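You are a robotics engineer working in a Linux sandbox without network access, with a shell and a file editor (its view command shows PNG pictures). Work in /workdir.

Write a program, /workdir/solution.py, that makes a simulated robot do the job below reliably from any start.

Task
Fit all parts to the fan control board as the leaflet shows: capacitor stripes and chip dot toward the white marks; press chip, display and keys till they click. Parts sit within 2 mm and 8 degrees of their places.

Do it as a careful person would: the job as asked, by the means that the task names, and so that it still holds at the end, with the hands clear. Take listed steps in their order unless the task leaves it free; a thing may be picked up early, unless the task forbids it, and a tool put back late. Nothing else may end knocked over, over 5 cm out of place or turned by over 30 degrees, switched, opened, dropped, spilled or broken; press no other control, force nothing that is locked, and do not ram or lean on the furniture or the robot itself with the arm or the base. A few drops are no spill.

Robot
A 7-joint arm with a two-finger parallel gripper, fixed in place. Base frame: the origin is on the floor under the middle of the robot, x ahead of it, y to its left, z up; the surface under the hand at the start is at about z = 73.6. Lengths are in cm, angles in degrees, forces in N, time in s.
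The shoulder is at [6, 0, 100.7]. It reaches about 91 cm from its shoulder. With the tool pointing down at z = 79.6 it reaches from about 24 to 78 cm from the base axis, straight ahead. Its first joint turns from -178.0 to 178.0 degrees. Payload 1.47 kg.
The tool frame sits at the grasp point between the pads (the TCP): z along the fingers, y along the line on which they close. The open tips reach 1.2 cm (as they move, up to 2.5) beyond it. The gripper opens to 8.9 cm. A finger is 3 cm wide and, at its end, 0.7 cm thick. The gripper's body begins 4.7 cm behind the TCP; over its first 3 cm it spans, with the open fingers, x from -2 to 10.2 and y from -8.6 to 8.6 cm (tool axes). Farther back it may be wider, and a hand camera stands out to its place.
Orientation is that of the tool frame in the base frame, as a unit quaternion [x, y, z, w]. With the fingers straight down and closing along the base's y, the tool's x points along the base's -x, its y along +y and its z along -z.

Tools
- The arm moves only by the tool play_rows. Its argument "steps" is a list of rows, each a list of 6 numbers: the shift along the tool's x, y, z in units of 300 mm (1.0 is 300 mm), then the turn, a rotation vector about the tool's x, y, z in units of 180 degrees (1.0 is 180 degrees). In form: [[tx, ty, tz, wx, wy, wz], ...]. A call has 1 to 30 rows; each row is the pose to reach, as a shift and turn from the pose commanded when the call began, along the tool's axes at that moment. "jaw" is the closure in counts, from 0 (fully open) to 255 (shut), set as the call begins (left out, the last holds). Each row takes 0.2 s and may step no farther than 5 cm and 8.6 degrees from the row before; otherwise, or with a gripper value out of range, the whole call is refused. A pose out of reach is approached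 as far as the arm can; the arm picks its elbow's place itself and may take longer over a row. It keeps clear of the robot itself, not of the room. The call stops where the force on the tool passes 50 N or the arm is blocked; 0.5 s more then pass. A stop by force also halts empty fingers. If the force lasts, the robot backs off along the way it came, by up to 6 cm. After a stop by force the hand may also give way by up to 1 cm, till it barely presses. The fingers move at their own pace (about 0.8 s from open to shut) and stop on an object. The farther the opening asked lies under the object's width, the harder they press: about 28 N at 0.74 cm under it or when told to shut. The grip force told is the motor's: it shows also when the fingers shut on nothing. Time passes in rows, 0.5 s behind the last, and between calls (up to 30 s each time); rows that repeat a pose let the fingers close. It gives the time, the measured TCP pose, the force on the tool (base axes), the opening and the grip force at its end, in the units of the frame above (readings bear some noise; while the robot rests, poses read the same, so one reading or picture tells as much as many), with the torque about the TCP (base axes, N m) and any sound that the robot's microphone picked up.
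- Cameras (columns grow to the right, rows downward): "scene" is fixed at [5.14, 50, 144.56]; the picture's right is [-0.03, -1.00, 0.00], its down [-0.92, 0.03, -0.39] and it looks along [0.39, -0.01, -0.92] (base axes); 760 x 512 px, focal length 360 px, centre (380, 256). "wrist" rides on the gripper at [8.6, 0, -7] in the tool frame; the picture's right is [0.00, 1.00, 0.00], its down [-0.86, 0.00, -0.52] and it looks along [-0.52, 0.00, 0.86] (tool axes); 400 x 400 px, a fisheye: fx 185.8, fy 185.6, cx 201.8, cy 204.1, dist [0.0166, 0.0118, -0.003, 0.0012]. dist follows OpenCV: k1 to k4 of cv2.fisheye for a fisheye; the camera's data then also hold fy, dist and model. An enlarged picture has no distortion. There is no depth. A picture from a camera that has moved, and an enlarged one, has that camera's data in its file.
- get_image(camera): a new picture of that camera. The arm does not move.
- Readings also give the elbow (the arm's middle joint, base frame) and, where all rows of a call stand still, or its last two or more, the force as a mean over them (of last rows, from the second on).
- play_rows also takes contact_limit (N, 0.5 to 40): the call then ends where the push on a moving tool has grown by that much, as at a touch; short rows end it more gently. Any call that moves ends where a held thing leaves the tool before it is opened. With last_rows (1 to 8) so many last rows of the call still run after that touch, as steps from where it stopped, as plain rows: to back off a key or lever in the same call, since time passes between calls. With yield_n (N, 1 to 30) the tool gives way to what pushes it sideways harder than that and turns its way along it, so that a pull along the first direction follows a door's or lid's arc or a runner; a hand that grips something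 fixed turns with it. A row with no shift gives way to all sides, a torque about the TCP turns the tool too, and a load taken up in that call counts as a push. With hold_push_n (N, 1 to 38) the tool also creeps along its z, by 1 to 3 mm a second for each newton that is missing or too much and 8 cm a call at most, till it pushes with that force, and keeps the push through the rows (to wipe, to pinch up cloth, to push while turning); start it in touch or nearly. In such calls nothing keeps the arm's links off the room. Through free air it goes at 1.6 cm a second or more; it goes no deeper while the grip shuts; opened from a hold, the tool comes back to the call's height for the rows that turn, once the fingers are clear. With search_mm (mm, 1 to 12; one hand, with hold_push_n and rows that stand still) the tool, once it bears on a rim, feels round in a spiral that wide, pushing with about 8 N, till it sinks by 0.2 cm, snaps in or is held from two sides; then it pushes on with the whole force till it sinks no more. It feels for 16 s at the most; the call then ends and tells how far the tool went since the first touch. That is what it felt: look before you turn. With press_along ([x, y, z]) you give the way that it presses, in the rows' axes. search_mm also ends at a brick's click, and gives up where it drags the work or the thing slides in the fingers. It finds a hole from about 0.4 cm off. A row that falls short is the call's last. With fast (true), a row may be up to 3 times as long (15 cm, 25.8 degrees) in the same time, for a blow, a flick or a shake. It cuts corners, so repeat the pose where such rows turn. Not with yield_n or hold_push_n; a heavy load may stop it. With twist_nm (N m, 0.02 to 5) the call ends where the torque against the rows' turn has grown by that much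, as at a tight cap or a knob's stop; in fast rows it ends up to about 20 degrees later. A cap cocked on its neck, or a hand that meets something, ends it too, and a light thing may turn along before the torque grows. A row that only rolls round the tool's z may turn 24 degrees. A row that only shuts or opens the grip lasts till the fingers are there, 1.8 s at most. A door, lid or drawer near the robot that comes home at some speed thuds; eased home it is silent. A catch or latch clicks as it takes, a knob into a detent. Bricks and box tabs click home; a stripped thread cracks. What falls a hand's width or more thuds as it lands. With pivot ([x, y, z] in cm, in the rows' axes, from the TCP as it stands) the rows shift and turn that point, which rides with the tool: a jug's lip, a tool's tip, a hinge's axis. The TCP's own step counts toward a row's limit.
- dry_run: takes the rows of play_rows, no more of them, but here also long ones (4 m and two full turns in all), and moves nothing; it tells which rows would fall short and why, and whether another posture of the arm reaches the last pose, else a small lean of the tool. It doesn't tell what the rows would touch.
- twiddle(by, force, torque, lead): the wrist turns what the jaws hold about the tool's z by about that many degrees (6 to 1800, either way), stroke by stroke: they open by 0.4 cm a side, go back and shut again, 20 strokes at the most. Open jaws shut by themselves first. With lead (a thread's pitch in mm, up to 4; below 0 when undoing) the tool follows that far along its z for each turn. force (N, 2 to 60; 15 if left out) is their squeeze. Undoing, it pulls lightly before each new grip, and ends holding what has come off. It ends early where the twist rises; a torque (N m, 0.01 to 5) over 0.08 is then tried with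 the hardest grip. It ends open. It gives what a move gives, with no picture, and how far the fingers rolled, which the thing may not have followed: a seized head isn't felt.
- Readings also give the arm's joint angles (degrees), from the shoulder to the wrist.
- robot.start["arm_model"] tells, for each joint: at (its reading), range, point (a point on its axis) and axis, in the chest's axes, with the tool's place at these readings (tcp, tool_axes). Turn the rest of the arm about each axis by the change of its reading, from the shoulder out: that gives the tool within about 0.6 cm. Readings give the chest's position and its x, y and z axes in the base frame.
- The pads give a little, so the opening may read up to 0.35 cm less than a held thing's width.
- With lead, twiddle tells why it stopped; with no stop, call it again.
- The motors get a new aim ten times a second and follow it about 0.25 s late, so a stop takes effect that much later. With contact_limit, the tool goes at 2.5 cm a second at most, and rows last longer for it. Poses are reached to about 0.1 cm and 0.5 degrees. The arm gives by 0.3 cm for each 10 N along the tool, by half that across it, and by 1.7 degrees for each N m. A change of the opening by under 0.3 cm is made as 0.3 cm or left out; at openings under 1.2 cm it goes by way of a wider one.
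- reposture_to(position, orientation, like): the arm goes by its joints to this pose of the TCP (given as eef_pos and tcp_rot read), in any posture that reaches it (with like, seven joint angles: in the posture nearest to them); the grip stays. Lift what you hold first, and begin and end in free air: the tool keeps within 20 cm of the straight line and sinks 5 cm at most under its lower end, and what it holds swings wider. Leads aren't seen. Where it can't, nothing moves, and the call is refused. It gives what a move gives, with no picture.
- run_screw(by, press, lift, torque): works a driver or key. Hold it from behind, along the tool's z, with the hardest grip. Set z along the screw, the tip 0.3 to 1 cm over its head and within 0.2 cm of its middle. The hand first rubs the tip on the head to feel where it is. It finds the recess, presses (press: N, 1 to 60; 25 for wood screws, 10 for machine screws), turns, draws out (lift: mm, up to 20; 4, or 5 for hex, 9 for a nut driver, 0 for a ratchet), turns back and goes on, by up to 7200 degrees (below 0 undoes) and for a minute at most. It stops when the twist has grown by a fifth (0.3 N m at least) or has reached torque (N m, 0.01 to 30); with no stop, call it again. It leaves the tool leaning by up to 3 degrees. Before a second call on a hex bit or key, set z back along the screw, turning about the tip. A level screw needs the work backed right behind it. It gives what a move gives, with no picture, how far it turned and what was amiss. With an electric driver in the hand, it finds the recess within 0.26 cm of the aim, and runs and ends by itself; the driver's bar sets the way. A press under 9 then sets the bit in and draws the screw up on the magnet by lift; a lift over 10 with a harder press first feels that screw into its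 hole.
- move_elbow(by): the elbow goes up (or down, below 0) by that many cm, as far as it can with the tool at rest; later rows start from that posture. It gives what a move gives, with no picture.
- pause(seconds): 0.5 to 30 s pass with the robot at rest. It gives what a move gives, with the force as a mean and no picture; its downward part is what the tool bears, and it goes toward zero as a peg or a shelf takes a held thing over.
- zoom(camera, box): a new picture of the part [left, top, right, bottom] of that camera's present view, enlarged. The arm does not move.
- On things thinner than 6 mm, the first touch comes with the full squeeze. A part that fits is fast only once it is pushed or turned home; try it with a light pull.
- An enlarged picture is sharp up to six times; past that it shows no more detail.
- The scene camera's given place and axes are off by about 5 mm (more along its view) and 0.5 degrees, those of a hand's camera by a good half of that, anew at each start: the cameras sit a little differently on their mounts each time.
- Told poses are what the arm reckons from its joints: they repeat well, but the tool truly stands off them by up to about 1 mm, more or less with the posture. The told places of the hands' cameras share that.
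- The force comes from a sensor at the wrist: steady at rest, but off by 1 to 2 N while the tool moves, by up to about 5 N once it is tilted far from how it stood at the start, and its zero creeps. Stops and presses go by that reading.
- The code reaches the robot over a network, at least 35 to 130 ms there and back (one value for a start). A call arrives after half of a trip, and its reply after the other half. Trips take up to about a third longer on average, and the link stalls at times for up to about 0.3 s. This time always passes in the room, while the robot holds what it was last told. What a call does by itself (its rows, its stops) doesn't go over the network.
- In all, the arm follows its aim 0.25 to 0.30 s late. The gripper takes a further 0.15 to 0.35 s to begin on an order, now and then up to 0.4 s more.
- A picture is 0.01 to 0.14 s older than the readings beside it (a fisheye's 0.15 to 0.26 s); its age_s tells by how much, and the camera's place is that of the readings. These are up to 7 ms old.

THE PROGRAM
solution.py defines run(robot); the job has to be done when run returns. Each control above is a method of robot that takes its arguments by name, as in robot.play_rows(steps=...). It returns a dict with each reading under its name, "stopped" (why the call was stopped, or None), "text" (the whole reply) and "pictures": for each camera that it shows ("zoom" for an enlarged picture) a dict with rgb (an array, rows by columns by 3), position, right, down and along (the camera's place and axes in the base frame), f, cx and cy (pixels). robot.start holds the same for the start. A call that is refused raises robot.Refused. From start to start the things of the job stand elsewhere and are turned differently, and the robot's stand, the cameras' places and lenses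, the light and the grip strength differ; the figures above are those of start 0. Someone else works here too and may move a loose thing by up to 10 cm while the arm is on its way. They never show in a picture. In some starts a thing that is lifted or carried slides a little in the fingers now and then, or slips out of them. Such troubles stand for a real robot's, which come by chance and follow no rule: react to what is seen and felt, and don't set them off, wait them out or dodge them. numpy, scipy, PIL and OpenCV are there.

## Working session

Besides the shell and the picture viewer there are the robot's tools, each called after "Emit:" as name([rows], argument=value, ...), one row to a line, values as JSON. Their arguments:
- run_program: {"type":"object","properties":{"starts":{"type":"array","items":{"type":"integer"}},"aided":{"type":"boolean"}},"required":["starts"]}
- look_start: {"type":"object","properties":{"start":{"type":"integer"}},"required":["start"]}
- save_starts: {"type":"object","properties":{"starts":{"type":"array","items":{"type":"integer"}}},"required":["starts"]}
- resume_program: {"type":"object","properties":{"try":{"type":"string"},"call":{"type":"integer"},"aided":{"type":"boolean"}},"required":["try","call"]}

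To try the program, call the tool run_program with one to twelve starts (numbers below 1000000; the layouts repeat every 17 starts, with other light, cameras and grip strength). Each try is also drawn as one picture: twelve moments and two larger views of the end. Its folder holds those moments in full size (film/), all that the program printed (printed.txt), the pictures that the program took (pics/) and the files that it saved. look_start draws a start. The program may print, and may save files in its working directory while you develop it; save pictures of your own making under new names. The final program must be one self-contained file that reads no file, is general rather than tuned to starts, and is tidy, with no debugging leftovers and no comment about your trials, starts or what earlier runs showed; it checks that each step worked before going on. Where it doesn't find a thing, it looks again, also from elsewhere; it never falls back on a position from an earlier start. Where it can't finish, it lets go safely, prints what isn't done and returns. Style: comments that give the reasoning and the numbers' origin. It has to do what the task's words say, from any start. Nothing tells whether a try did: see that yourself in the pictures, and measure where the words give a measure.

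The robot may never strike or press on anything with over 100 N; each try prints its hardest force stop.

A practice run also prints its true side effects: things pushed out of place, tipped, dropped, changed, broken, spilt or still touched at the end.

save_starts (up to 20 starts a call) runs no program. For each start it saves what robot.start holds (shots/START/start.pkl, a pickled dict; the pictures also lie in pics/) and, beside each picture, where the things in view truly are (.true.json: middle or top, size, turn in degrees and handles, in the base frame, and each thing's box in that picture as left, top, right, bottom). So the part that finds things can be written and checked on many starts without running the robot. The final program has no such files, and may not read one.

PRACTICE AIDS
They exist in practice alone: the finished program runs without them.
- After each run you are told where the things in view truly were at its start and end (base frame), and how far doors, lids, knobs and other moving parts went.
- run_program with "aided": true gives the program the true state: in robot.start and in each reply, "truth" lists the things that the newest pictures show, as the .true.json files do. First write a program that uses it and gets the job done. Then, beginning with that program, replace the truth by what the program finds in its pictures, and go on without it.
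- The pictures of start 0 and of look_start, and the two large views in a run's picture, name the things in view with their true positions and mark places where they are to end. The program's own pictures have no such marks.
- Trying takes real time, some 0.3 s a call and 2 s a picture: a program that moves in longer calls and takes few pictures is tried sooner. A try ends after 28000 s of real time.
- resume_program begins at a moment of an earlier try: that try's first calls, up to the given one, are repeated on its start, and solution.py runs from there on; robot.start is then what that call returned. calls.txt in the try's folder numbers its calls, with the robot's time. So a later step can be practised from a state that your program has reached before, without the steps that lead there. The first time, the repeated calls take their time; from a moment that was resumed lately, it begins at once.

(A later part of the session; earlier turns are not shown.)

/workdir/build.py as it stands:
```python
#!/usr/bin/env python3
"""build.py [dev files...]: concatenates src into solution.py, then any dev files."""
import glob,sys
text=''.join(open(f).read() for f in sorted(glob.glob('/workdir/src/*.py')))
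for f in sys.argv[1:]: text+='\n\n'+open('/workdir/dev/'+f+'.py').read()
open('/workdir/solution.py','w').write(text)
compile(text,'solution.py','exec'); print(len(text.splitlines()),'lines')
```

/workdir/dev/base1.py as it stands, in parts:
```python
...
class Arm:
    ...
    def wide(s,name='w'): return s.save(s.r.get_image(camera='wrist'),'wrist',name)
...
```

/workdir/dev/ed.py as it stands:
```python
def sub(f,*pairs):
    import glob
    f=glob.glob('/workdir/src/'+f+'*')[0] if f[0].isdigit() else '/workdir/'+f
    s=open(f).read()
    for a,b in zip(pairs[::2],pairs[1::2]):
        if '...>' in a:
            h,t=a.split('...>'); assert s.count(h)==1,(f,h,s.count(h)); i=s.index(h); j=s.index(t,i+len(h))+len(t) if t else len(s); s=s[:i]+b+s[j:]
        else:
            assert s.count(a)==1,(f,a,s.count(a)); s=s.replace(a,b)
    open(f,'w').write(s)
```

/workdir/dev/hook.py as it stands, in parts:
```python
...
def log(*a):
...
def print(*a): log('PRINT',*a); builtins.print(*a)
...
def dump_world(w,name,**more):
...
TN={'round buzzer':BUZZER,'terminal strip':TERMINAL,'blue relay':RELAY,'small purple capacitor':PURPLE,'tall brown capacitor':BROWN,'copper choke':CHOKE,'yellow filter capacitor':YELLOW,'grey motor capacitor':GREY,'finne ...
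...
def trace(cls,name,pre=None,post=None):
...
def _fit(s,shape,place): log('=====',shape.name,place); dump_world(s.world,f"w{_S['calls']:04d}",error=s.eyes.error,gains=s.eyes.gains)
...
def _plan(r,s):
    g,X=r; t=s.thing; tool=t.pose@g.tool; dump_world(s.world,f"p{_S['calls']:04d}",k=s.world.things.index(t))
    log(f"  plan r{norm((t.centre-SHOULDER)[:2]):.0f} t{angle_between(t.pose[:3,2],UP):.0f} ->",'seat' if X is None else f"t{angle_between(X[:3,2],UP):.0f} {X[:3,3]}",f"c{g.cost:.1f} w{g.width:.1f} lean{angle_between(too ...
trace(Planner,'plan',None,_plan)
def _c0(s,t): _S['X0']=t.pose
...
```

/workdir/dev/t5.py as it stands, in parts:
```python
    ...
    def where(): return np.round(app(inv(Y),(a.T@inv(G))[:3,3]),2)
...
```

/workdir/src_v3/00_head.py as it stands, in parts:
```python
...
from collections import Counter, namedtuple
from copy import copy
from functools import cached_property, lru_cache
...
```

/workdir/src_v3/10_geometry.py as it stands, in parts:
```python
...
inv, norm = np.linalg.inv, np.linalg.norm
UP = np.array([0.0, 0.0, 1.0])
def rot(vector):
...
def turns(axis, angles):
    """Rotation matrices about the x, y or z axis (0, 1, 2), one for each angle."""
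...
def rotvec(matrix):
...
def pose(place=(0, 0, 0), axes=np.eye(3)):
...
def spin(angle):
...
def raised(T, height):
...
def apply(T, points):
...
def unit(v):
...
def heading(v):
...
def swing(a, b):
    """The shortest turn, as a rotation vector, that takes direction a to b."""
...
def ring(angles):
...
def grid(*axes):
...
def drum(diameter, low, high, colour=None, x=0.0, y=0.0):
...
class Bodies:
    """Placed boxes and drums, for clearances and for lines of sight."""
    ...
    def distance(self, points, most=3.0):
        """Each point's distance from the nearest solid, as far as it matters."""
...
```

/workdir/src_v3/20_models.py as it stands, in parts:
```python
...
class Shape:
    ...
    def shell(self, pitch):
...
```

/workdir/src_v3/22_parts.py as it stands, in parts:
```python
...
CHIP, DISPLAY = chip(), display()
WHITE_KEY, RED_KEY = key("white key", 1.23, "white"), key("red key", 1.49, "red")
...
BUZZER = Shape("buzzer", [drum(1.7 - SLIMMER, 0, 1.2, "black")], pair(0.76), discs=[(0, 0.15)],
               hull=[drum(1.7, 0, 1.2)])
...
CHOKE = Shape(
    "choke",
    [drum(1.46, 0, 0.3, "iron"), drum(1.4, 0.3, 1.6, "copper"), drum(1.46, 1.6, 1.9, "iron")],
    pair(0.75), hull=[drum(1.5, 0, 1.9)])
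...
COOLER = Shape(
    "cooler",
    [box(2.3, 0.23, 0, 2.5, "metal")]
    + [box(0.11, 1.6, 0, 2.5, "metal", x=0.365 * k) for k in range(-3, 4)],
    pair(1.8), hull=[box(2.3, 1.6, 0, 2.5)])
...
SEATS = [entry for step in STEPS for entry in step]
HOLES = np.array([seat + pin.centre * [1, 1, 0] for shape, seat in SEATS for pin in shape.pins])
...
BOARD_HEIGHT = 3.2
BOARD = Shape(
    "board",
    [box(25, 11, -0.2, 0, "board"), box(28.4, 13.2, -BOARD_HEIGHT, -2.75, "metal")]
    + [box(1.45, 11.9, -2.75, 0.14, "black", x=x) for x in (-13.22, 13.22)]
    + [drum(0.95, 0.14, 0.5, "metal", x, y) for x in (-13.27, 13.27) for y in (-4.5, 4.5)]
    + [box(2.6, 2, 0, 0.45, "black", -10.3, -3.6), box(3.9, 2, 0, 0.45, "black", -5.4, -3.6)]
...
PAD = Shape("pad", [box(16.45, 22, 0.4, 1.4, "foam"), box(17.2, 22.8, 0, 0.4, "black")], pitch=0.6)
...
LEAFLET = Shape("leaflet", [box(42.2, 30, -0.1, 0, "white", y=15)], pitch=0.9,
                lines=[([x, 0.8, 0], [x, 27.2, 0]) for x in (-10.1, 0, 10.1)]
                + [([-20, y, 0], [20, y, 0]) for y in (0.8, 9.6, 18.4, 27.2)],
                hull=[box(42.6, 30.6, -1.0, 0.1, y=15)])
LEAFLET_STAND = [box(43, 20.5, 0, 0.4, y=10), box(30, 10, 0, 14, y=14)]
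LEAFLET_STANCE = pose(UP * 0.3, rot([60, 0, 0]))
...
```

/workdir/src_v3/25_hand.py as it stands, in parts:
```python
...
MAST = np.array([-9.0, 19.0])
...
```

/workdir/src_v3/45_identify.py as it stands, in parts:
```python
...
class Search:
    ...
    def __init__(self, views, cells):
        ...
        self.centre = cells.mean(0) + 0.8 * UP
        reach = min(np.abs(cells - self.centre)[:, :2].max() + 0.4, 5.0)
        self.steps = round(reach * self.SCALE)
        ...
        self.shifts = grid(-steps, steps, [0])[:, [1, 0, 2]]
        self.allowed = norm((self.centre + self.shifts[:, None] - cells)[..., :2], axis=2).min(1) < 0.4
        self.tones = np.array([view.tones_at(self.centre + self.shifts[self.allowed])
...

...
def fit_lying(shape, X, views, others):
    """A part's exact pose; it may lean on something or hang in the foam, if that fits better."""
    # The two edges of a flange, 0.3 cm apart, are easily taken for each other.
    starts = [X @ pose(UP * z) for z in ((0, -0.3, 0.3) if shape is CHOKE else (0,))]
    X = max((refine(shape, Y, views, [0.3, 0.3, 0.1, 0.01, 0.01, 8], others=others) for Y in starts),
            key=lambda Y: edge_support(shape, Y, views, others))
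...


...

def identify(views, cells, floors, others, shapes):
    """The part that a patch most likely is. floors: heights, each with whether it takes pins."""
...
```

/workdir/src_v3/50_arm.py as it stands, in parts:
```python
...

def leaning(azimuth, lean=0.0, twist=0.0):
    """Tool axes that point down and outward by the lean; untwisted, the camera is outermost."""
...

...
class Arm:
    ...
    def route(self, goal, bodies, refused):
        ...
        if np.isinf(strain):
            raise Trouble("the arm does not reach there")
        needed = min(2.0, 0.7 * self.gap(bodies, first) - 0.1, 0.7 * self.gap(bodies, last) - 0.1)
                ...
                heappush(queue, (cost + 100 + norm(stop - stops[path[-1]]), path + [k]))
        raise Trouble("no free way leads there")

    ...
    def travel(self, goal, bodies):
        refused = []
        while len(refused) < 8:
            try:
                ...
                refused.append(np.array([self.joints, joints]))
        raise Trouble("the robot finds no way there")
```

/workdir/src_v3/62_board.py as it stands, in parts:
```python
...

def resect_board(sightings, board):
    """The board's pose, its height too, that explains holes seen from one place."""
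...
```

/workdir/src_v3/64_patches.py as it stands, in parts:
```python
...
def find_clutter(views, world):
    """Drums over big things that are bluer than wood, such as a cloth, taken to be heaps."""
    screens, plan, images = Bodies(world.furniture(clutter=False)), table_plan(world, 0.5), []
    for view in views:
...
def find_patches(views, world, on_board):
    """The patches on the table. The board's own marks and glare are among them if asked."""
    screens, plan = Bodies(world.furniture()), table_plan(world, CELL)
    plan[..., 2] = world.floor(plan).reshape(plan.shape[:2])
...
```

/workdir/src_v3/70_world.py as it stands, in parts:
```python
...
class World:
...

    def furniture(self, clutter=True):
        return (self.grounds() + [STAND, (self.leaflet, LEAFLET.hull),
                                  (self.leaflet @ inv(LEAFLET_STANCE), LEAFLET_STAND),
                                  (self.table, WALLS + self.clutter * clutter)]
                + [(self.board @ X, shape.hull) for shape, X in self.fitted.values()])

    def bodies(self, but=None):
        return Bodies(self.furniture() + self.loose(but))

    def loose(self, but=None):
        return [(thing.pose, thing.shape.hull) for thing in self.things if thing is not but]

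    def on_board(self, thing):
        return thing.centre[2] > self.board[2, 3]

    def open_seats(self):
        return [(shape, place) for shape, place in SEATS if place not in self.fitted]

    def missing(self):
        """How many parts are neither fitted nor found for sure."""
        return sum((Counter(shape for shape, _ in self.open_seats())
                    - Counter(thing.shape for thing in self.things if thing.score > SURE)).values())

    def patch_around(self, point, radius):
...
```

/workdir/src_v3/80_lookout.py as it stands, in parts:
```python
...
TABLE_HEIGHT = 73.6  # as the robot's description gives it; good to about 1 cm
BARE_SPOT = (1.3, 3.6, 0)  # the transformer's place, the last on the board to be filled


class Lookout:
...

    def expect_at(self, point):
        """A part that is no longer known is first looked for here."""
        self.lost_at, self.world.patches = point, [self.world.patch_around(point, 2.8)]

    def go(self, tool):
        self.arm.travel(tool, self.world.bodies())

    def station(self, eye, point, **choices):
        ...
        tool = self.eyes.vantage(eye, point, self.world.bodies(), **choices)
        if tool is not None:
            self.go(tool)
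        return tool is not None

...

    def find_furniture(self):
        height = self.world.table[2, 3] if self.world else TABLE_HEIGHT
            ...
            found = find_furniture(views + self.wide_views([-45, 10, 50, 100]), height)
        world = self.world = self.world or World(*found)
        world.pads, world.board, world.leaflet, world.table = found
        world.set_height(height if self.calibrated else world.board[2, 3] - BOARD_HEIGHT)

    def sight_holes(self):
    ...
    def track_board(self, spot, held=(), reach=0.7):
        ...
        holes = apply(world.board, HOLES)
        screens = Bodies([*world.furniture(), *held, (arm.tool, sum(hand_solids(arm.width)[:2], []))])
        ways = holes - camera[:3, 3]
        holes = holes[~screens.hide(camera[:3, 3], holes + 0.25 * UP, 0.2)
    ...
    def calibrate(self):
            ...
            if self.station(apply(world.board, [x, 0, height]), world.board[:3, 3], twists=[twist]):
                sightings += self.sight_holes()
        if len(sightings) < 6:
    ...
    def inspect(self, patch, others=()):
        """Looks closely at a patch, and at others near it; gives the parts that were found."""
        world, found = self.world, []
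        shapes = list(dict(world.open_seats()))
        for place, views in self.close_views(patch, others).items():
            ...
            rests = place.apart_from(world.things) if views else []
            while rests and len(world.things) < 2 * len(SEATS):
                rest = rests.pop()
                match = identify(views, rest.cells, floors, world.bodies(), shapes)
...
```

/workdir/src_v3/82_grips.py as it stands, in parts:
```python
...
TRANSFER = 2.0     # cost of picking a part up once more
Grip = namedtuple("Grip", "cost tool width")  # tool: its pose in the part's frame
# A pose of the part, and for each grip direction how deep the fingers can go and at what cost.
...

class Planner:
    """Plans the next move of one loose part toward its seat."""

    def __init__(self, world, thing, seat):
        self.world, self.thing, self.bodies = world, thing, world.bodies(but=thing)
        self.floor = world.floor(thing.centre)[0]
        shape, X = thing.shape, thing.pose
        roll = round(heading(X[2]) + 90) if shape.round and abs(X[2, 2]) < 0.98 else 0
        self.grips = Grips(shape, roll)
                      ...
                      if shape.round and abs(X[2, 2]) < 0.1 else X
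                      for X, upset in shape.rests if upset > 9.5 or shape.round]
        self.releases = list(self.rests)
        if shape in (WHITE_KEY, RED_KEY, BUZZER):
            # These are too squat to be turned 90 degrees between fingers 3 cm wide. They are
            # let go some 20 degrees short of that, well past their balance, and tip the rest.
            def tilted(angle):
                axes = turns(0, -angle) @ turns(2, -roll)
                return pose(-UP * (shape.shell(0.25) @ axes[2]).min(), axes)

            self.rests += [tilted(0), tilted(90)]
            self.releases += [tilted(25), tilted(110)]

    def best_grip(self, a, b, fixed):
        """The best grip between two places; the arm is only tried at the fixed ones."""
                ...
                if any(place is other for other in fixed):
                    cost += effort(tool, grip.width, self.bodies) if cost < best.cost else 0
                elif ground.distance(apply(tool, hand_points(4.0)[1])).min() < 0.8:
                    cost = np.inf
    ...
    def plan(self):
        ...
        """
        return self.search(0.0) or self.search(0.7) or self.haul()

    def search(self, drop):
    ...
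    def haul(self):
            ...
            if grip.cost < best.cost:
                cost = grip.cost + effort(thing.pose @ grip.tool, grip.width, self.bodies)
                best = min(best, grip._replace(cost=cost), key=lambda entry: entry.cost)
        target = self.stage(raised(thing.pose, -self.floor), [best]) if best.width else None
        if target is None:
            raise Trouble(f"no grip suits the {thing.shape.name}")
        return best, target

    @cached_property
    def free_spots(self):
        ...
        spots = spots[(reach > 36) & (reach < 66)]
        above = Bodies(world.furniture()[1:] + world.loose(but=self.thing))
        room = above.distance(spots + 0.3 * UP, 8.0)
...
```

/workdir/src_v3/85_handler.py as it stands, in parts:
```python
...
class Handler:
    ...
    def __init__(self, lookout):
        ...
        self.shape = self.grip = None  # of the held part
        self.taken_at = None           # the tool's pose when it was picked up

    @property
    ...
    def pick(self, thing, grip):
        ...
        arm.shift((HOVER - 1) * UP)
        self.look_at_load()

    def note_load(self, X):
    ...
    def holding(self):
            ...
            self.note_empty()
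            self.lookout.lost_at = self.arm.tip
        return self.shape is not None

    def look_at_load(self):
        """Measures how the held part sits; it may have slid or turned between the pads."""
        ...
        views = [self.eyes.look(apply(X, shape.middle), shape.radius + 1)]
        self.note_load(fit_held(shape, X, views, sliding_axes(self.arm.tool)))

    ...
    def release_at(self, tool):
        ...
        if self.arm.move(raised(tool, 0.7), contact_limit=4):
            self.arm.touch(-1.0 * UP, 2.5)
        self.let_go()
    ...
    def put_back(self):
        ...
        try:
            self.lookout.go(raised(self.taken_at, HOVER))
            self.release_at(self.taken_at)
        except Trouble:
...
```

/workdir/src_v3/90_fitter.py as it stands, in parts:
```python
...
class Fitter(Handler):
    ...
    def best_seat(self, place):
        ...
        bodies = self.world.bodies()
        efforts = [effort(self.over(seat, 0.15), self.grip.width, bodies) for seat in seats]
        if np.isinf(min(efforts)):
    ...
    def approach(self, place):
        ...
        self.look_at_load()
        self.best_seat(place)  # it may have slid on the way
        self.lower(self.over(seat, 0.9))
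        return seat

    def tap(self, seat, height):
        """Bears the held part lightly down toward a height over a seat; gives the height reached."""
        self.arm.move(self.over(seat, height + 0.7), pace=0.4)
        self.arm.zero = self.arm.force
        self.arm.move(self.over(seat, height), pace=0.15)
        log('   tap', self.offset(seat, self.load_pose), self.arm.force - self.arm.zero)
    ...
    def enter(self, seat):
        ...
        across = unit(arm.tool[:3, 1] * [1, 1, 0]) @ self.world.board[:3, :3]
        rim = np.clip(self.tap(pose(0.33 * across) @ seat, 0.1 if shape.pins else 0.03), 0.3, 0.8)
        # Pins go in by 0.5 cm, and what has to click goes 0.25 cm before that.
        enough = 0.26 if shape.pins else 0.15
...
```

View /workdir/v/a.png

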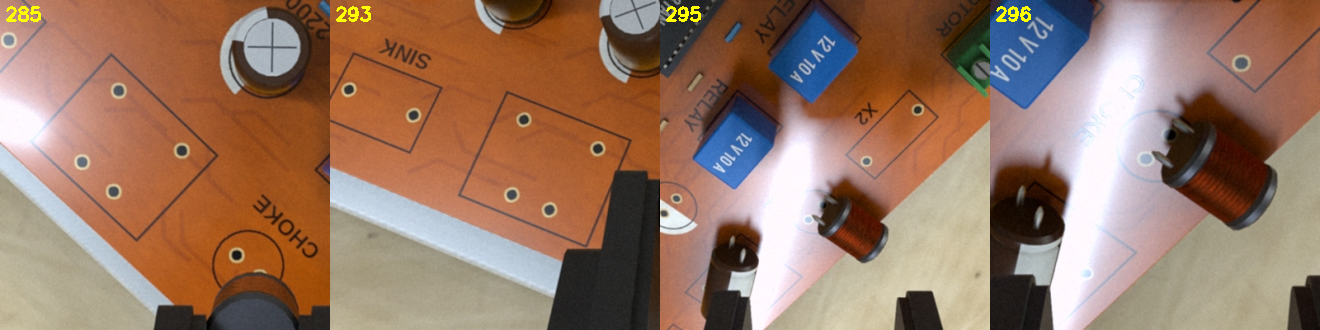

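```bash
cd /workdir/dev && cat > e1.py <<'E'
from ed import sub
sub('25','''    # Least strain: the elbow...>    return q, np.where(able & (np.abs(upper[:, 2, 1]) < 0.6), strain, np.inf)
''','''    spare = norm((SHOULDER + upper @ UPPER_ARM)[:, :2] - MAST, axis=1) - 13
    # Least strain: the elbow straight above and off the mast, the wrist not flipped, no joint
    # near its stop.
    strain = (2 * np.abs(upper[:, 2, 1]) + np.abs(q[:, 2]) / 200 + (q[:, 4] / 170) ** 4
              + np.exp(-room / 8) + np.exp(-bend / 12) + 0.5 * np.exp(-spare))
    able = (np.abs(sine) < 1) & (bend > 12) & (room > 3) & (spare > 0) & (upper[:, 2, 2] > -0.2)
    return q, np.where(able & (np.abs(upper[:, 2, 1]) < 0.6), strain, np.inf)
''')
sub('40','''def edge_support(...>    return np.concatenate(found).mean()
''','''def edge_marks(shape, X, views, others=None):
    """For each edge point that should be visible: how well the pictures bear it out (0 to 1),
    and how much of its length shows. Five blanks go first, so that a few points prove little."""
    found = [np.zeros((2, 5))]
    for view, points, tangents in seen_edges(shape, X, views, others):
        _, offsets, clear, sigma = trace_edges(view, points, tangents, 0.27 * shape.pitch)
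        found.append([clear * np.exp(-0.5 * (offsets / sigma) ** 2),
                      norm(np.cross(tangents, unit(points - view.eye)), axis=1)])
    return np.hstack(found)


def edge_support(shape, X, views, others=None):
    return edge_marks(shape, X, views, others)[0].mean()
''')
sub('45','axis=2).min(1) < 0.4','axis=2).min(1) < 0.8',
'''np.abs(cells - self.centre)[:, :2].max() + 0.4, 5.0)''','''np.abs(cells - self.centre)[:, :2].max() + 0.8, 5.0)''',
'''    # The two edges of a flange, 0.3 cm apart, are easily taken for each other.
    starts = [X @ pose(UP * z) for z in ((0, -0.3, 0.3) if shape is CHOKE else (0,))]
''','''    # The two edges of a flange, 0.3 cm apart, are easily taken for each other, and fins fit
    # anywhere along their length.
    starts = [X @ pose(UP * z) for z in ((0, -0.3, 0.3) if shape in (CHOKE, COOLER) else (0,))]
''')
sub('50','''def leaning(''','''class NoWay(Trouble):
    """The arm cannot get to a pose."""


def leaning(''',
'raise Trouble("the arm does not','raise NoWay("the arm does not',
'raise Trouble("no free way','raise NoWay("no free way',
'raise Trouble("the robot finds','raise NoWay("the robot finds',
'len(refused) < 8','len(refused) < 5')
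sub('70','''    def furniture(self, clutter=True):...>    def on_board(''','''    def furniture(self, clutter=True):
        return self.grounds() + [STAND, (self.leaflet, LEAFLET.hull),
                                 (self.leaflet @ inv(LEAFLET_STANCE), LEAFLET_STAND),
                                 (self.table, WALLS + self.clutter * clutter)]

    def seated(self, but=None):
        return [(self.board @ X, shape.hull) for shape, X in self.fitted.values() if X is not but]

    def loose(self, but=None):
        return [(thing.pose, thing.shape.hull) for thing in self.things if thing is not but]

    def bodies(self, but=None):
        """All that is in the way. but: a loose thing or a seat to leave out."""
        return Bodies(self.furniture() + self.seated(but) + self.loose(but))

    def foam_under(self, thing):
        """The pad that a part's pins are sunk in, if any."""
        for X, pin in product(self.pads, thing.shape.pins):
            if Bodies([(X, PAD.hull)]).distance(apply(thing.pose, pin.centre)) < 0:
                return X
        return None

    def on_board(''')
sub('64','Bodies(world.furniture(clutter=False))','Bodies(world.furniture(clutter=False) + world.seated())',
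'''    screens, plan, images = Bodies(world.furniture(clutter=False) + world.seated()), table_plan(world, 0.5), []
''','''    screens = Bodies(world.furniture(clutter=False) + world.seated())
    plan, images = table_plan(world, 0.5), []
''',
'Bodies(world.furniture()), table','Bodies(world.furniture() + world.seated()), table')
sub('80','''    def station(self, eye...>        return views

    def find_furniture''','''    def visit(self, tool):
        """Goes to a viewpoint, if there is one and a way to it; tells whether it got there."""
        try:
            if tool is not None:
                self.go(tool)
            return tool is not None
        except NoWay:
            return False

    def station(self, eye, point, **choices):
        return self.visit(self.eyes.vantage(eye, point, self.world.bodies(), **choices))

    def wide_views(self, azimuths):
        """From 34 cm over the table and close to the robot, the hand is clear of everything."""
        here = azimuth_of(self.arm.tool[:3, 3])
        return [self.eyes.zoom([50, 0, 350, 300])
                for azimuth in sorted(azimuths, reverse=bool(here > np.mean(azimuths)))
                if any(self.visit(pose([*(SHOULDER + reach * ring(azimuth))[:2], TABLE_HEIGHT + 34],
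                                       leaning(azimuth, 33))) for reach in (38, 43))]

    def find_furniture''',
'''        self.arm.travel(tool, self.world.bodies())
''','''        self.arm.travel(tool, self.world.bodies() if self.world else Bodies([STAND]))
''',
'''        world = self.world = self.world or World(*found)
        world.pads, world.board, world.leaflet, world.table = found
''','''        world = self.world = self.world or World(*found)
        world.pads, board, world.leaflet, world.table = found
        world.board = same_way(board, world.board)
''',
'''    def sight_holes(self):...>        raise Trouble("the board's holes are not in sight")
''','''    def board_views(self):
        return [self.eyes.look(apply(self.world.board, half), 6.0) for half in HALVES]

    def sight_holes(self, views):
        """Aligns the board to the holes that the views of its halves show; gives these sightings."""
        world = self.world
        found = [find_holes(view, apply(world.board, half), 8.0) for view, half in zip(views, HALVES)]
        yaws = np.add.outer([0] if world.fitted else [0, 180], np.arange(-3, 3.1, 0.5)).ravel()
        board, count = align_holes(world.board, np.vstack(found), 2.0, yaws)
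        if count < 4:
            return []
        world.board = settle_board(board, np.vstack(found))
        matches = [match_holes(board, holes, 0.24) for holes in found]
        return [(view, view.project(holes[near]), HOLES[which])
                for view, holes, (near, which) in zip(views, found, matches)]

    def locate_board(self):
        """Finds the board from above, also if it was moved; gives the sightings of its holes.

        Once these are nearly all filled, its edges have to do.
        """
        world = self.world
        for x in (0, 0, -6, 6):
            if self.station(apply(world.board, [x, 0, 22]), world.board[:3, 3]):
                views = self.board_views()
                sightings = self.sight_holes(views)
                if sightings:
                    return sightings
                board, support = trace_board(world.board, views, Bodies(world.seated()))
                if world.fitted and support > 0.69:  # it scores 0.8, and 0.6 if slid along an edge
                    world.board = board
                    return []
            if self.station(apply(world.board, [x, 0, 36]), world.board[:3, 3]):
                views = [self.eyes.look(world.board[:3, 3], 28)]
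                board = find_board(views, raised(world.board, -BOARD_HEIGHT))
                world.board = same_way(board, world.board)
                world.set_height(world.table[2, 3])
        raise Trouble("the board cannot be made out")
''',
'''        screens = Bodies([*world.furniture(), *held, (arm.tool, sum(hand_solids(arm.width)[:2], []))])
''','''        screens = Bodies([(world.board, BOARD.hull), *world.seated(), *held,
                          (arm.tool, sum(hand_solids(arm.width)[:2], []))])
''',
'sightings += self.sight_holes()','sightings += self.sight_holes(self.board_views())',
'''last on the board to be filled
''','''last on the board to be filled
HALVES = (-6, 0, 0), (6, 0, 0)  # of the board
''',
'''                if tool is not None:
                    self.go(tool)
                    used''','''                if self.visit(tool):
                    used''',
'''            while rests and len(world.things) < 2 * len(SEATS):
''','''            while rests:
''',
'''                if match.score > LIKELY:...>    def find(self''','''                thing = Thing(*match[:3])
                if match.score > LIKELY and Bodies(world.loose() + world.seated()).distance(thing.centre) > 0:
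                    world.things.append(thing)
                    rests = rest.apart_from(world.things) if rest.strength else []

    def review(self):
        """Looks over the fitted parts. Those that don't stand right, even on a closer look,
        count as loose again."""
        world, views = self.world, []
        self.locate_board()
        for x in (-7, 7):
            if self.station(apply(world.board, [x, 0, 24]), apply(world.board, [x / 2, 0, 0])):
                views += [self.eyes.look(apply(world.board, [spot, 0, 1]), 6.5)
                          for spot in (x, -x / 4)]
        for place, (shape, seat) in list(world.fitted.items()):
            X, others = world.board @ seat, world.bodies(but=seat)
            patch = world.patch_around(X[:3, 3], 1.0)
            if not (stands_right(shape, X, views, others)
                    or stands_right(shape, X, self.close_views(patch)[patch], others)):
                del world.fitted[place]
                self.expect_at(X[:3, 3])

    def find(self''',
'''        """Looks closely at a patch, and at others near it; gives the parts that were found."""
        world, found = self.world, []
''','''        """Looks closely at a patch, and at others near it, and notes the parts found there."""
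        world = self.world
''',
'''        self.lost_at, self.world.patches = point, [self.world.patch_around(point, 2.8)]
''','''        self.lost_at = point
        self.world.patches.insert(0, self.world.patch_around(point, 2.8))
''')
sub('45','''def identify(''','''def stands_right(shape, X, views, others):
    """Whether the views show a part in its seat, and its marks not on the wrong side."""
    views = aligned(shape, X, views, others)
    lead = print_support(shape, X, views, others) - print_support(shape, X @ spin(180), views, others)
    return rate(shape, X, views, others) > SEATED and lead > -0.5


def identify(''')
sub('60','''def find_furniture(''','''def same_way(X, known):
    """A pose, given a half turn if that makes it point as the known one does."""
    return X @ spin(180 * (X[:3, 0] @ known[:3, 0] < 0))


def find_furniture(''')
sub('62','''def resect_board(''','''def trace_board(board, views, others):
    """The board's pose near a rough one, by its edges in close views; and how well they fit."""
    steps = (-0.9, -0.45, 0, 0.45, 0.9)
    poses = [refine(BOARD, board @ pose(shift), views, [0.5, 0.5, 0.001, 0.01, 0.01, 2],
                    others=others, reach=0.4) for shift in grid(steps[::2], steps, [0])]
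    return max(((X, edge_support(BOARD, X, views, others)) for X in poses), key=lambda entry: entry[1])


def resect_board(''')
sub('82','''def effort(tool, width, bodies):...>            return np.inf
        total''','''def effort(tool, width, bodies, margin=0.15):
    """The strain of working at a tool pose and above it; infinite if the arm can't.

    Plans keep a margin, which small errors may use up later.
    """
    total, postures = 0.0, []
    for T in (tool, raised(tool, HOVER)):
        joints, strain = best_posture(T)
        if np.isinf(strain):
            return np.inf
        gap = body_gap(bodies, T, width + 2 * PLAY, joints)
        if gap < 0.25 + margin or finger_gap(bodies, T, width + 2 * PLAY) < margin - 0.2:
            return np.inf
        total''',
'''for X, upset in shape.rests if upset > 9.5 or shape.round]''','''for X, upset in shape.rests if (upset > 9.5 or shape.round) and X[2, 2] > -0.9]''',
'''        target = self.stage(raised(thing.pose, -self.floor), [best]) if best.width else None
        if target is None:
            raise Trouble(f"no grip suits the {thing.shape.name}")
        return best, target
''','''        return best, self.parking(best)

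    def parking(self, grip):
        """An open spot for the part, as it lies, that the arm can serve with a grip."""
        X = self.thing.pose
        lowest = apply(X, self.thing.shape.shell(0.25))[:, 2].min()
        target = self.stage(raised(X, -lowest), [grip]) if grip.width else None
        if target is None:
            raise Trouble(f"no grip suits the {self.thing.shape.name}")
        return target

    def lever(self):
        """For a part that sticks in the foam: an upright grip with the tips on the foam, and
        with room to tip the hand over their far corners, toward the middle of the pad."""
        shape, X, best = self.thing.shape, self.thing.pose, Grip(np.inf, None, None)
        middle = self.world.foam_under(self.thing)[:3, 3]
        for yaw, side in product(range(0, 360, 15 if shape.round else 90), (-1, 1)):
            axes = leaning(heading(X[:3, 0]) + yaw)
            width = np.ptp(apply(X, shape.shell(0.25)) @ axes[:, 1])
            tool = pose(X[:3, 3], axes) @ pose([0.7 * side, 0, -tip_reach(width)])
            cost = 0.3 * norm(apply(tool, [3 * side, 0, 0]) - middle) + sum(
                effort(raised(tipped(tool, width, side * angle), 0.25), width, self.bodies)
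                for angle in (0, LEVER_TURN))
            best = min(best, Grip(cost, inv(X) @ tool, width), key=lambda entry: entry.cost)
        return best, self.parking(best)
''',
'''class Planner:''','''def tipped(tool, width, angle):
    """An upright tool tipped over the corners of its finger tips; toward its x if above zero."""
    corner = np.array([np.sign(angle) * FINGER_WIDTH / 2, 0, tip_reach(width)])
    return tool @ pose(corner, turns(1, -angle)) @ pose(-corner)


class Planner:''',
'''Grip = namedtuple''','''LEVER_TURN = 24    # tipping the hand this far lifts a part by 0.9 cm, and its pins out of the foam
Grip = namedtuple''',
'''                    cost += effort(tool, grip.width, self.bodies) if cost < best.cost else 0
''','''                    cost += self.effort(tool, grip.width) if cost < best.cost else 0
''',
'grip.cost + effort(thing.pose @ grip.tool, grip.width, self.bodies)','grip.cost + self.effort(thing.pose @ grip.tool, grip.width)',
'''    def best_grip(self''','''    def effort(self, tool, width):
        """What has been tried before costs extra, so that a failure is not simply repeated."""
        repeats = sum(norm((tool - T)[:3, 3]) < 1.5 and norm(rotvec(tool @ inv(T))) < 12
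                      for T in self.tried)
        return effort(tool, width, self.bodies) + 1.5 * repeats

    def best_grip(self''',
'''    def __init__(self, world, thing, seat):
        self.world, self.thing, self.bodies = world, thing, world.bodies(but=thing)
        self.floor = world.floor(thing.centre)[0]
        shape, X = thing.shape, thing.pose
''','''    def __init__(self, world, thing, seat, tried=()):
        """tried: the tool's poses at earlier picks of this part."""
        self.world, self.thing, self.tried = world, thing, tried
        self.bodies, self.floor = world.bodies(but=thing), world.floor(thing.centre)[0]
        shape, X = thing.shape, thing.pose
''',
'Bodies(world.furniture()[1:] + world.loose','Bodies(world.furniture()[1:] + world.loose')
sub('85','''def fit_held(...>    return slid if moved and better else same
''','''def fit_held(shape, X, views, axes, forced):
    """The pose of a part between the pads, from a picture and the pose that it had before.

    One picture tells little of distance and tilt, so each change has to be paid for with
    edges that it explains. A carried part may sink a little; only a forced one turns much.
    """
    middle = apply(X, shape.middle)
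    poses = [refine(shape, X, views, [0.1, 0.1, 0.003, 0.1, 0.1, 0.5],
                    rot(swing(UP, middle - views[0].eye)))]
    poses += [refine(shape, pose(axes[:, 2] * z) @ X, views, [0.03, 0.05, 0.15, 0.3, 1, 0.3], axes)
              for z in (0, -0.25, -0.5)]
    poses += [refine(shape, pose(middle + axes @ [x, 0, z], rot(axes[:, 1] * turn)) @ pose(-middle) @ X,
                     views, [0.15, 0.03, 0.15, 0.5, 8, 0.5], axes, reach=0.15)
              for x, z, turn in product((-0.3, 0, 0.3), (-0.3, 0, 0.3), (-15, 0, 15))]
    marks = [edge_marks(shape, Y, views) for Y in poses]
    most = max(1, *(lengths.sum() for _, lengths in marks))
    merits = [(support - 0.3) @ lengths / most - 0.03 * (Y is not poses[0])
              - np.abs((apply(Y, shape.middle) - middle) @ axes) @ [0.25, 0, 0.07]
              - norm(rotvec(Y @ inv(X))) / (400 if forced else 130)
              for Y, (support, lengths) in zip(poses, marks)]
    return poses[np.argmax(merits)]
''',
'''        self.taken_at = None           # the tool's pose when it was picked up
''','''        self.picks = []                # the tool's poses each time that this part was picked up
''',
'''    def pick(self, thing, grip):...>    def note_load(''','''    def grasp(self, thing, grip):
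        arm, bodies = self.arm, self.world.bodies()
        opening = self.opening(thing.pose @ grip.tool, grip.width, bodies)
        self.picks.append(thing.pose @ grip.tool)
        arm.set_width(opening)
        self.lookout.go(above(self.picks[-1], HOVER))
        self.confirm(thing)
        tool = self.picks[-1] = thing.pose @ grip.tool
        arm.zero = arm.force
        self.lower(above(tool, 2.5))
        self.lower(above(tool, 0.4))
        arm.move(tool, pace=0.15, contact_limit=3)
        arm.set_width(grip.width - SQUEEZE)
        if abs(arm.width - grip.width) > 0.4:
            arm.set_width(opening)
            raise Trouble("the fingers missed it")
        self.shape, self.grip = thing.shape, grip._replace(width=arm.width)
        # The fingers centre the part; along the pads it stays where it lay.
        offset = apply(inv(tool), arm.tool[:3, 3]) * [1, 0, 1]
        self.note_load(arm.tool @ pose(-offset) @ inv(grip.tool))

    def draw_out(self):
        """Lifts the held part's pins out of the foam; tells whether they came.

        Beside a slit they stick, and the pad (2.4 N, half that by its edge) would come along.
        """
        arm = self.arm
        for height in (0.7, 1.4):
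            arm.shift(0.7 * UP, pace=0.3)
            arm.settle()
            if arm.bearing < -0.8:
                arm.shift(-height * UP, pace=0.3, contact_limit=4)
                self.let_go()
                return False
        return True

    def pry(self):
        """Tips the hand over the corners of its fingers, which hold the pad down with 5 N."""
        arm = self.arm
        side = -np.sign(inv(self.grip.tool)[0, 3])
        for angle in [0] + [side * LEVER_TURN / 8] * 8:
            arm.move(pose(GIVE * (arm.force - arm.zero - 5 * UP)) @ tipped(arm.tool, arm.width, angle))
        arm.ease()
        if not self.draw_out():
            raise Trouble("it sticks in the foam")

    def lift(self, forced=False):
        arm = self.arm
        arm.shift(UP, pace=0.3, rest=0)
        arm.shift(UP * (self.picks[-1][2, 3] + HOVER - arm.tool[2, 3]))
        self.look_at_load(forced)

    def note_load(''',
'self.lookout.lost_at = self.arm.tip','self.lookout.expect_at(self.arm.tip)',
'def look_at_load(self):','def look_at_load(self, forced=False):',
'views, sliding_axes(self.arm.tool)))','views, sliding_axes(self.arm.tool), forced))',
'''raised(self.taken_at, HOVER))
            self.release_at(self.taken_at)''','''raised(self.picks[-1], HOVER))
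            self.release_at(self.picks[-1])''')
sub('90','self.grip.width, bodies) for seat','self.grip.width, bodies, 0) for seat',
'''        self.best_seat(place)  # it may have slid on the way
''','''        self.best_seat(place)  # it may have slid on the way
        self.arm.zero = self.arm.force
''',
'''pace=0.4)
        self.arm.zero = self.arm.force
''','''pace=0.4)
''',
'''        rim = np.clip(self.tap(pose(0.33 * across) @ seat, 0.1 if shape.pins else 0.03), 0.3, 0.8)
''','''        rim = self.tap(pose(0.33 * across) @ seat, 0.1 if shape.pins else 0.03)
        if shape.pins and rim < 0.2:
            arm.ease(0.7)
            rim = self.tap(pose(-0.33 * across) @ seat, 0.1)
            if rim < 0.2:
                raise Trouble("its pins are not underneath")
        rim = max(rim, 0.3)
''',
'''                self.look_at_load()
                if angle''','''                self.look_at_load(forced=True)
                if angle''',
'''    def advance(self, shape, place):...>    def prepare(''','''    def advance(self, shape, place, elsewhere):
        """Takes a part of this shape one move nearer to its place, or home.

        elsewhere: it is only moved to an open spot, where it can be seen and gripped anew.
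        """
        world, thing = self.world, self.lookout.find(shape)
        # Whatever happens from here on, the part has to be looked for anew.
        world.things.remove(thing)
        self.lookout.expect_at(thing.centre)
        if shape is DISPLAY:
            # It reads the same either way up, and is taken to lie upright for the worker.
            thing.pose = same_way(thing.pose, world.board if world.on_board(thing) else world.table)
        seat = self.stands_in(thing, place)
        if seat is None:
            planner = Planner(world, thing, place, self.picks)
            grip, rest = planner.haul() if elsewhere else planner.plan()
            self.grasp(thing, grip)
            stuck = world.foam_under(thing) is not None and not self.draw_out()
            if stuck:
                grip, rest = planner.lever()
                self.grasp(thing, grip)
                self.pry()
            self.lift(forced=stuck)
            if rest is not None:
                self.set_down(rest)
                return
            seat = self.insert(place)
        self.press(shape, seat)
        world.fitted[place], self.picks = (shape, seat), []

    def recover(self):
        """Gets the hand clear and empty. After a trouble on the board, that is checked over."""
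        arm, world = self.arm, self.world
        at_board = (np.abs(apply(inv(world.board), arm.tip)) < [*BOARD.half, 10]).all()
        if arm.tip[2] < world.board[2, 3] + HOVER - 1:
            arm.shift(HOVER * UP)
        if self.holding():
            self.put_back()
        if at_board:
            with suppress(Trouble):
                self.lookout.review()

    def prepare(''',
'''        world = self.world
        if all(self.fit...>        return world.open_seats()
''','''        world, moves, troubles = self.world, Counter(), 0
        while world.open_seats():
            shape, place = world.open_seats()[0]
            moves[place] += 1
            if moves[place] > 18 or troubles > 6:
                break
            try:
                self.advance(shape, place, elsewhere=troubles in (2, 5))
                troubles = 0
                if not world.open_seats():
                    self.lookout.review()
            except Trouble as trouble:
                print(f"{shape.name}: {trouble}")
                troubles += 1
                self.recover()
        return world.open_seats()
''')
sub('00','from copy import copy','from contextlib import suppress\nfrom copy import copy')
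sub('82','world.bodies(but=thing)','world.bodies()','world.loose(but=self.thing)','world.loose()')
sub('70','''    def loose(self, but=None):...>self.loose(but))
''','''    def loose(self):
        return [(thing.pose, thing.shape.hull) for thing in self.things]

    def bodies(self, but=None):
        """All that is in the way. but: a seat whose part is left out."""
        return Bodies(self.furniture() + self.seated(but) + self.loose())
''')
E
python3 e1.py; cat p3.py; sed -n '/def find(self/,$p' ../src/80_lookout.py
```

```text
from common import *
def job(a):
    shape,seat=SEATS[a]; w=lw('../runs/019_start9/p0323.pk'); w.things=[]; w.fitted={p:(s,pose(p)) for s,p in SEATS[:a]}; out=[]
    rng=np.random.default_rng(a)
    for X in stances(shape,False):
        X=spin(rng.uniform(0,360))@X@spin(rng.uniform(0,360)*(shape.round and abs(X[2,2])<.1)); X[:3,3]+=[58,30,w.table[2,3]]; t=Thing(1,shape,X); w.things=[t]; s=f'{shape.name[:8]} t{angle_between(X[:3,2],UP):.0f}x{abs(X[2,0]):.0f}'; t0=time.time()
        for _ in range(5):
            try: g,Y=Planner(w,t,seat).plan()
            except Trouble: s+=' FAIL'; break
            if Y is None: s+=f' seat c{g.cost:.1f}'; break
            low=apply(Y,np.vstack([surface(h,.2) for h in shape.hull]))[:,2].min()-w.table[2,3]
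            s+=f' >t{angle_between(Y[:3,2],UP):.0f}{"d"*int(low>.3)} c{g.cost:.1f}'; t.pose=raised(Y,-low)
            if not shape.period:
                z=Y[:3,2]; to=UP*np.sign(z[2]) if abs(z[2])>.7 else unit(z*[1,1,0]); R=rot(swing(z,to))@Y[:3,:3]; c=apply(Y,shape.middle); c[2]=w.table[2,3]+(.55 if to[2] else shape.half[0]); t.pose=pose(c-R@shape.middle,R)
        out.append(s+f' {time.time()-t0:.1f}s')
    return '\n'.join(out)
if __name__=='__main__':
    for s in Pool(2).imap(job,eval(sys.argv[1])): print(s)
    def find(self, shape):
        """A loose part of a shape. All others are identified too, as they may be in the way."""
        world = self.world
        for rows in ((), (0,), (-15, 0, 18)):
            if rows:
                self.find_furniture()
                self.locate_board()
                self.survey(rows)
            while world.patches and world.missing():
                likely = world.patches[:world.missing() + 2]
                patch = min(likely[:world.missing()], key=lambda p: norm(p.centre - self.arm.tip))
                world.patches.remove(patch)
                self.inspect(patch, [p for p in likely if 0 < norm(p.centre - patch.centre) < 6])
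            things = [thing for thing in world.things if thing.shape is shape]
            if things:
                world.patches = []
                # One on the board goes first, then a lying one, as it needs more room to go in.
                return min(things, key=lambda thing: (
                    not world.on_board(thing), thing.score < SURE, thing.pose[2, 2] > 0.9))
        raise Trouble(f"no {shape.name} is in sight")
```

```bash
cd /workdir/dev && cat > e2.py <<'E'
from ed import sub
sub('80','''        self.lost_at = point
        self.world.patches.insert(0, self.world.patch_around(point, 2.8))
''','''        self.lost_at, self.world.patches = point, [self.world.patch_around(point, 2.8), *also]
''','def expect_at(self, point):','def expect_at(self, point, also=()):',
'self.expect_at(X[:3, 3])','self.expect_at(X[:3, 3], world.patches)',
'self.world.bodies() if self.world else','self.world.obstacles() if self.world else',
'raise Trouble(f"no {shape.name} is in sight")','raise NotFound("it is nowhere in sight")')
sub('50','''def leaning(''','''class NotFound(Trouble):
    """The whole table has been searched for a part."""


def leaning(''')
sub('70','''    def foam_under(''','''    def obstacles(self):
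        """The bodies, and the tallest part on each patch."""
        unknown = [(pose(p.centre), [drum(2 * min(p.radius, 2), -0.8, 2.2)]) for p in self.patches]
        return Bodies(self.furniture() + self.seated() + self.loose() + unknown)

    def foam_under(''')
sub('90','''        world.fitted[place], self.picks = (shape, seat), []
''','''        world.fitted[place], world.patches, self.picks = (shape, seat), [], []
''','''                troubles += 1
''','''                troubles += 4 if isinstance(trouble, NotFound) else 1
''')
sub('85','self.arm.touch(-1.0 * UP, 2.5)','self.arm.touch(-2.7 * UP, 2.5)')
sub('82','''        self.releases = list(self.rests)...>tilted(110)]
''','''        self.releases = list(self.rests)

        def tilted(angle):
            axes = turns(0, -angle) @ turns(2, -roll)
            return pose(-UP * (shape.shell(0.25) @ axes[2]).min(), axes)

        for release, rest in TIPPING.get(shape, ()):
            self.releases.append(tilted(release))
            self.rests.append(tilted(rest))
''',
'''Grip = namedtuple''','''# These parts are too squat to be turned far between fingers 3 cm wide. They are let go at the
# first tilt, past their balance, and tip on to the second.
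TIPPING = {**dict.fromkeys((WHITE_KEY, RED_KEY, BUZZER), [(25, 0), (110, 90)]),
           **dict.fromkeys((CHIP, DISPLAY), [(25, 0), (55, 0)])}
Grip = namedtuple''',
'''        return self.search(0.0) or self.search(0.7) or self.haul()
''','''        drops = (0.0, 0.7, 2.4) if self.tried else (0.0, 0.7)
        return next(filter(None, map(self.search, drops)), None) or self.haul()
''')
sub('dev/hook.py','''def _fit(s,shape,place)...>or True
''','''def _fit(s,shape,place,e):
    if _S.get('place')!=place: log('=====',shape.name,place)
    _S['place']=place; dump_world(s.world,f"w{_S['calls']:04d}",error=s.eyes.error,gains=s.eyes.gains)
trace(Fitter,'advance',_fit)
_work=Fitter.work
def _w(s):
    left=_work(s); lost=[]
    while left and s.world and s.lookout.calibrated and len(lost)<2:
        print('GIVEUP',left[0][0].name); lost.append(left[0]); SEATS.remove(left[0]); s.prepare=lambda:True; s.picks=[]; left=_work(s)
    return left+lost
Fitter.work=_w
trace(Handler,'draw_out',None,lambda r,s:log('  draw',r,s.arm.bearing))
_sr=stands_right
def stands_right(shape,X,views,o):
    r=_sr(shape,X,views,o)
    if _S['rate']<.3 or not r: log('  review',shape.name,r,_S['rate'])
    return r
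''',"k=s.world.things.index(t))","thing=(t.shape.name,t.pose))",
"trace(Planner,'plan',None,_plan)","trace(Planner,'plan',None,_plan); trace(Planner,'lever',None,_plan); trace(Planner,'haul',lambda s:log('  haul'))")
sub('dev/p3.py','w.things=[t]; s=','tried=[]; s=','Planner(w,t,seat).plan()','Planner(w,t,seat,tried).plan(); tried.append(pose())',
'            if not shape.period:','''            if shape in(CHIP,DISPLAY) and .3<Y[2,2]: t.pose=pose([*Y[:2,3],w.table[2,3]+.4],rot(swing(Y[:3,2],UP))@Y[:3,:3])
            if not shape.period:''')
E
python3 e2.py; python3 p3.py "[0,1,3,5,6,7,9,12,14,15,16,17,18,19]" | paste - - | cut -c1-170
```

```text
display t90x1 >t90 c0.8 seat c2.7 0.2s	display t90x0 seat c3.7 0.0s
display t0x0 seat c1.1 0.1s	display t180x0 >t90 c3.6 seat c2.7 0.1s
chip t90x1 >t0d c2.2 seat c1.3 0.2s	chip t90x0 >t90 c1.0 >t0 c7.2 seat c1.4 0.2s
chip t0x0 seat c1.4 0.0s	chip t180x0 >t180 c1.3 >t90d c8.5 >t0 c7.2 seat c1.4 0.9s
white ke t90x0 >t25 c4.7 seat c1.4 0.9s	white ke t0x0 seat c1.3 0.6s
white ke t180x0 >t110 c2.8 seat c5.3 0.3s	red key t90x0 >t25 c2.7 seat c1.3 0.9s
red key t0x0 seat c1.4 0.7s	red key t180x0 >t110 c2.8 seat c5.3 0.3s
terminal t90x1 >t90 c0.7 seat c2.5 0.1s	terminal t49x1 seat c1.4 0.1s
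terminal t90x0 seat c5.9 0.0s	terminal t180x0 >t90 c1.9 seat c2.5 0.1s
buzzer t90x1 >t25 c2.3 seat c1.7 0.2s	buzzer t31x0 seat c1.7 0.2s
buzzer t180x0 >t110 c2.6 >t110 c1.0 >t110 c1.0 >t110 c1.0 >t110 c1.0 0.7s	relay t90x1 seat c4.6 0.1s
relay t90x0 >t0 c2.0 seat c0.9 0.1s	relay t0x0 seat c0.9 0.1s
relay t180x0 >t90 c2.1 >t0 c1.8 seat c0.9 0.3s	purple c t90x1 >t90 c1.5 seat c7.3 0.2s
purple c t180x0 >t90 c4.5 seat c5.2 0.3s	brown ca t90x1 >t90d c1.3 seat c3.8 0.2s
brown ca t180x0 >t90 c3.0 seat c3.6 0.4s	choke t90x0 >t90 c1.1 seat c4.2 0.2s
choke t180x0 >t90 c3.6 seat c4.4 0.5s	yellow c t90x1 >t90 c0.7 seat c2.4 0.2s
yellow c t90x0 >t90 c0.8 seat c3.1 0.1s	yellow c t180x0 >t90 c1.8 seat c2.6 0.2s
grey cap t90x1 seat c2.4 0.1s	grey cap t90x0 seat c3.9 0.0s
grey cap t180x0 >t90 c1.7 seat c2.3 0.1s	cooler t90x1 >t90 c0.7 seat c2.4 0.2s
cooler t90x0 >t90 c0.7 seat c2.6 0.1s	cooler t180x0 >t90 c1.7 seat c2.4 0.2s
transfor t90x1 >t90 c0.6 seat c2.5 0.2s	transfor t91x0 >t91 c0.7 seat c2.5 0.1s
transfor t143x0 >t91 c1.2 seat c2.6 0.1s	transfor t0x0 seat c0.9 0.1s
transfor t180x0 >t90 c1.6 seat c2.5 0.1s	
```

```bash
cd /workdir/dev && cat > e3.py <<'E'
from ed import sub
sub('82','''        drops = (0.0, 0.7, 2.4) if self.tried...>    def search(self, drop):
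''','''        drops = (0.0, 0.7, 2.4) if self.tried else (0.0, 0.7)
        plans = [plan for plan in map(self.search, drops) if plan]
        return min(plans, key=lambda plan: plan[0])[1:] if plans else self.haul()

    def search(self, drop):
        """The cheapest way, with up to two stops: its cost, first grip and first stop."""
''','return proven(*legs[0]), None','return cost, proven(*legs[0]), None',
'return first, target','return cost + 4 * drop, first, target')
E
python3 e3.py; python3 p3.py "[1,14,15]" | paste - -; cat > x2.py <<'E'
def _survey(s):
    T=s.arm.robot.start['truth']; w=s.world
    C=[('buzz',18.2,67.1),('purple',55.2,30.0),('buzz',23.6,76.8),('buzz',56.6,43.3),('purple',46.1,-21.5)]
    t=[t for c in C for t in T if c[0] in t['name'] and norm(np.array(t['centre'][:2])-c[1:3])<2.5 and t['tilt']<20][0]
    near=[u for u in T if u['name'] in TN and norm(np.subtract(u['centre'],t['centre']))<5]
    w.patches=[w.patch_around(np.array(u['centre']),1.0) for u in near]
    shape=TN[t['name']]; seat=[e for e in SEATS if e[0] is shape][0]; SEATS.remove(seat); SEATS.insert(0,seat)
    def stop(f,sh,place,e):
        if place!=seat[1]: s.review(); raise StopIteration
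    trace(Fitter,'advance',stop)
Lookout.survey=_survey
def _m(r,a,*x,**k):
    if sys._getframe(2).f_code.co_name=='pry': log('   pry',a.force-a.zero,a.tip[2],a.grip_force)
trace(Arm,'move',None,_m)
E
cd ..; python3 build.py hook x2
```

```text
chip t90x1 >t0d c2.2 seat c1.3 0.3s	chip t90x0 >t90d c1.0 >t0d c2.5 seat c1.4 0.4s
chip t0x0 seat c1.4 0.1s	chip t180x0 >t180 c1.3 >t90d c8.5 >t0d c2.6 seat c1.4 1.1s
brown ca t90x1 >t90d c1.3 seat c3.8 0.4s	brown ca t180x0 >t90 c3.0 seat c3.6 0.9s
choke t90x0 >t90 c1.1 seat c4.2 0.4s	choke t180x0 >t90 c3.6 seat c4.4 1.1s
2762 lines
```

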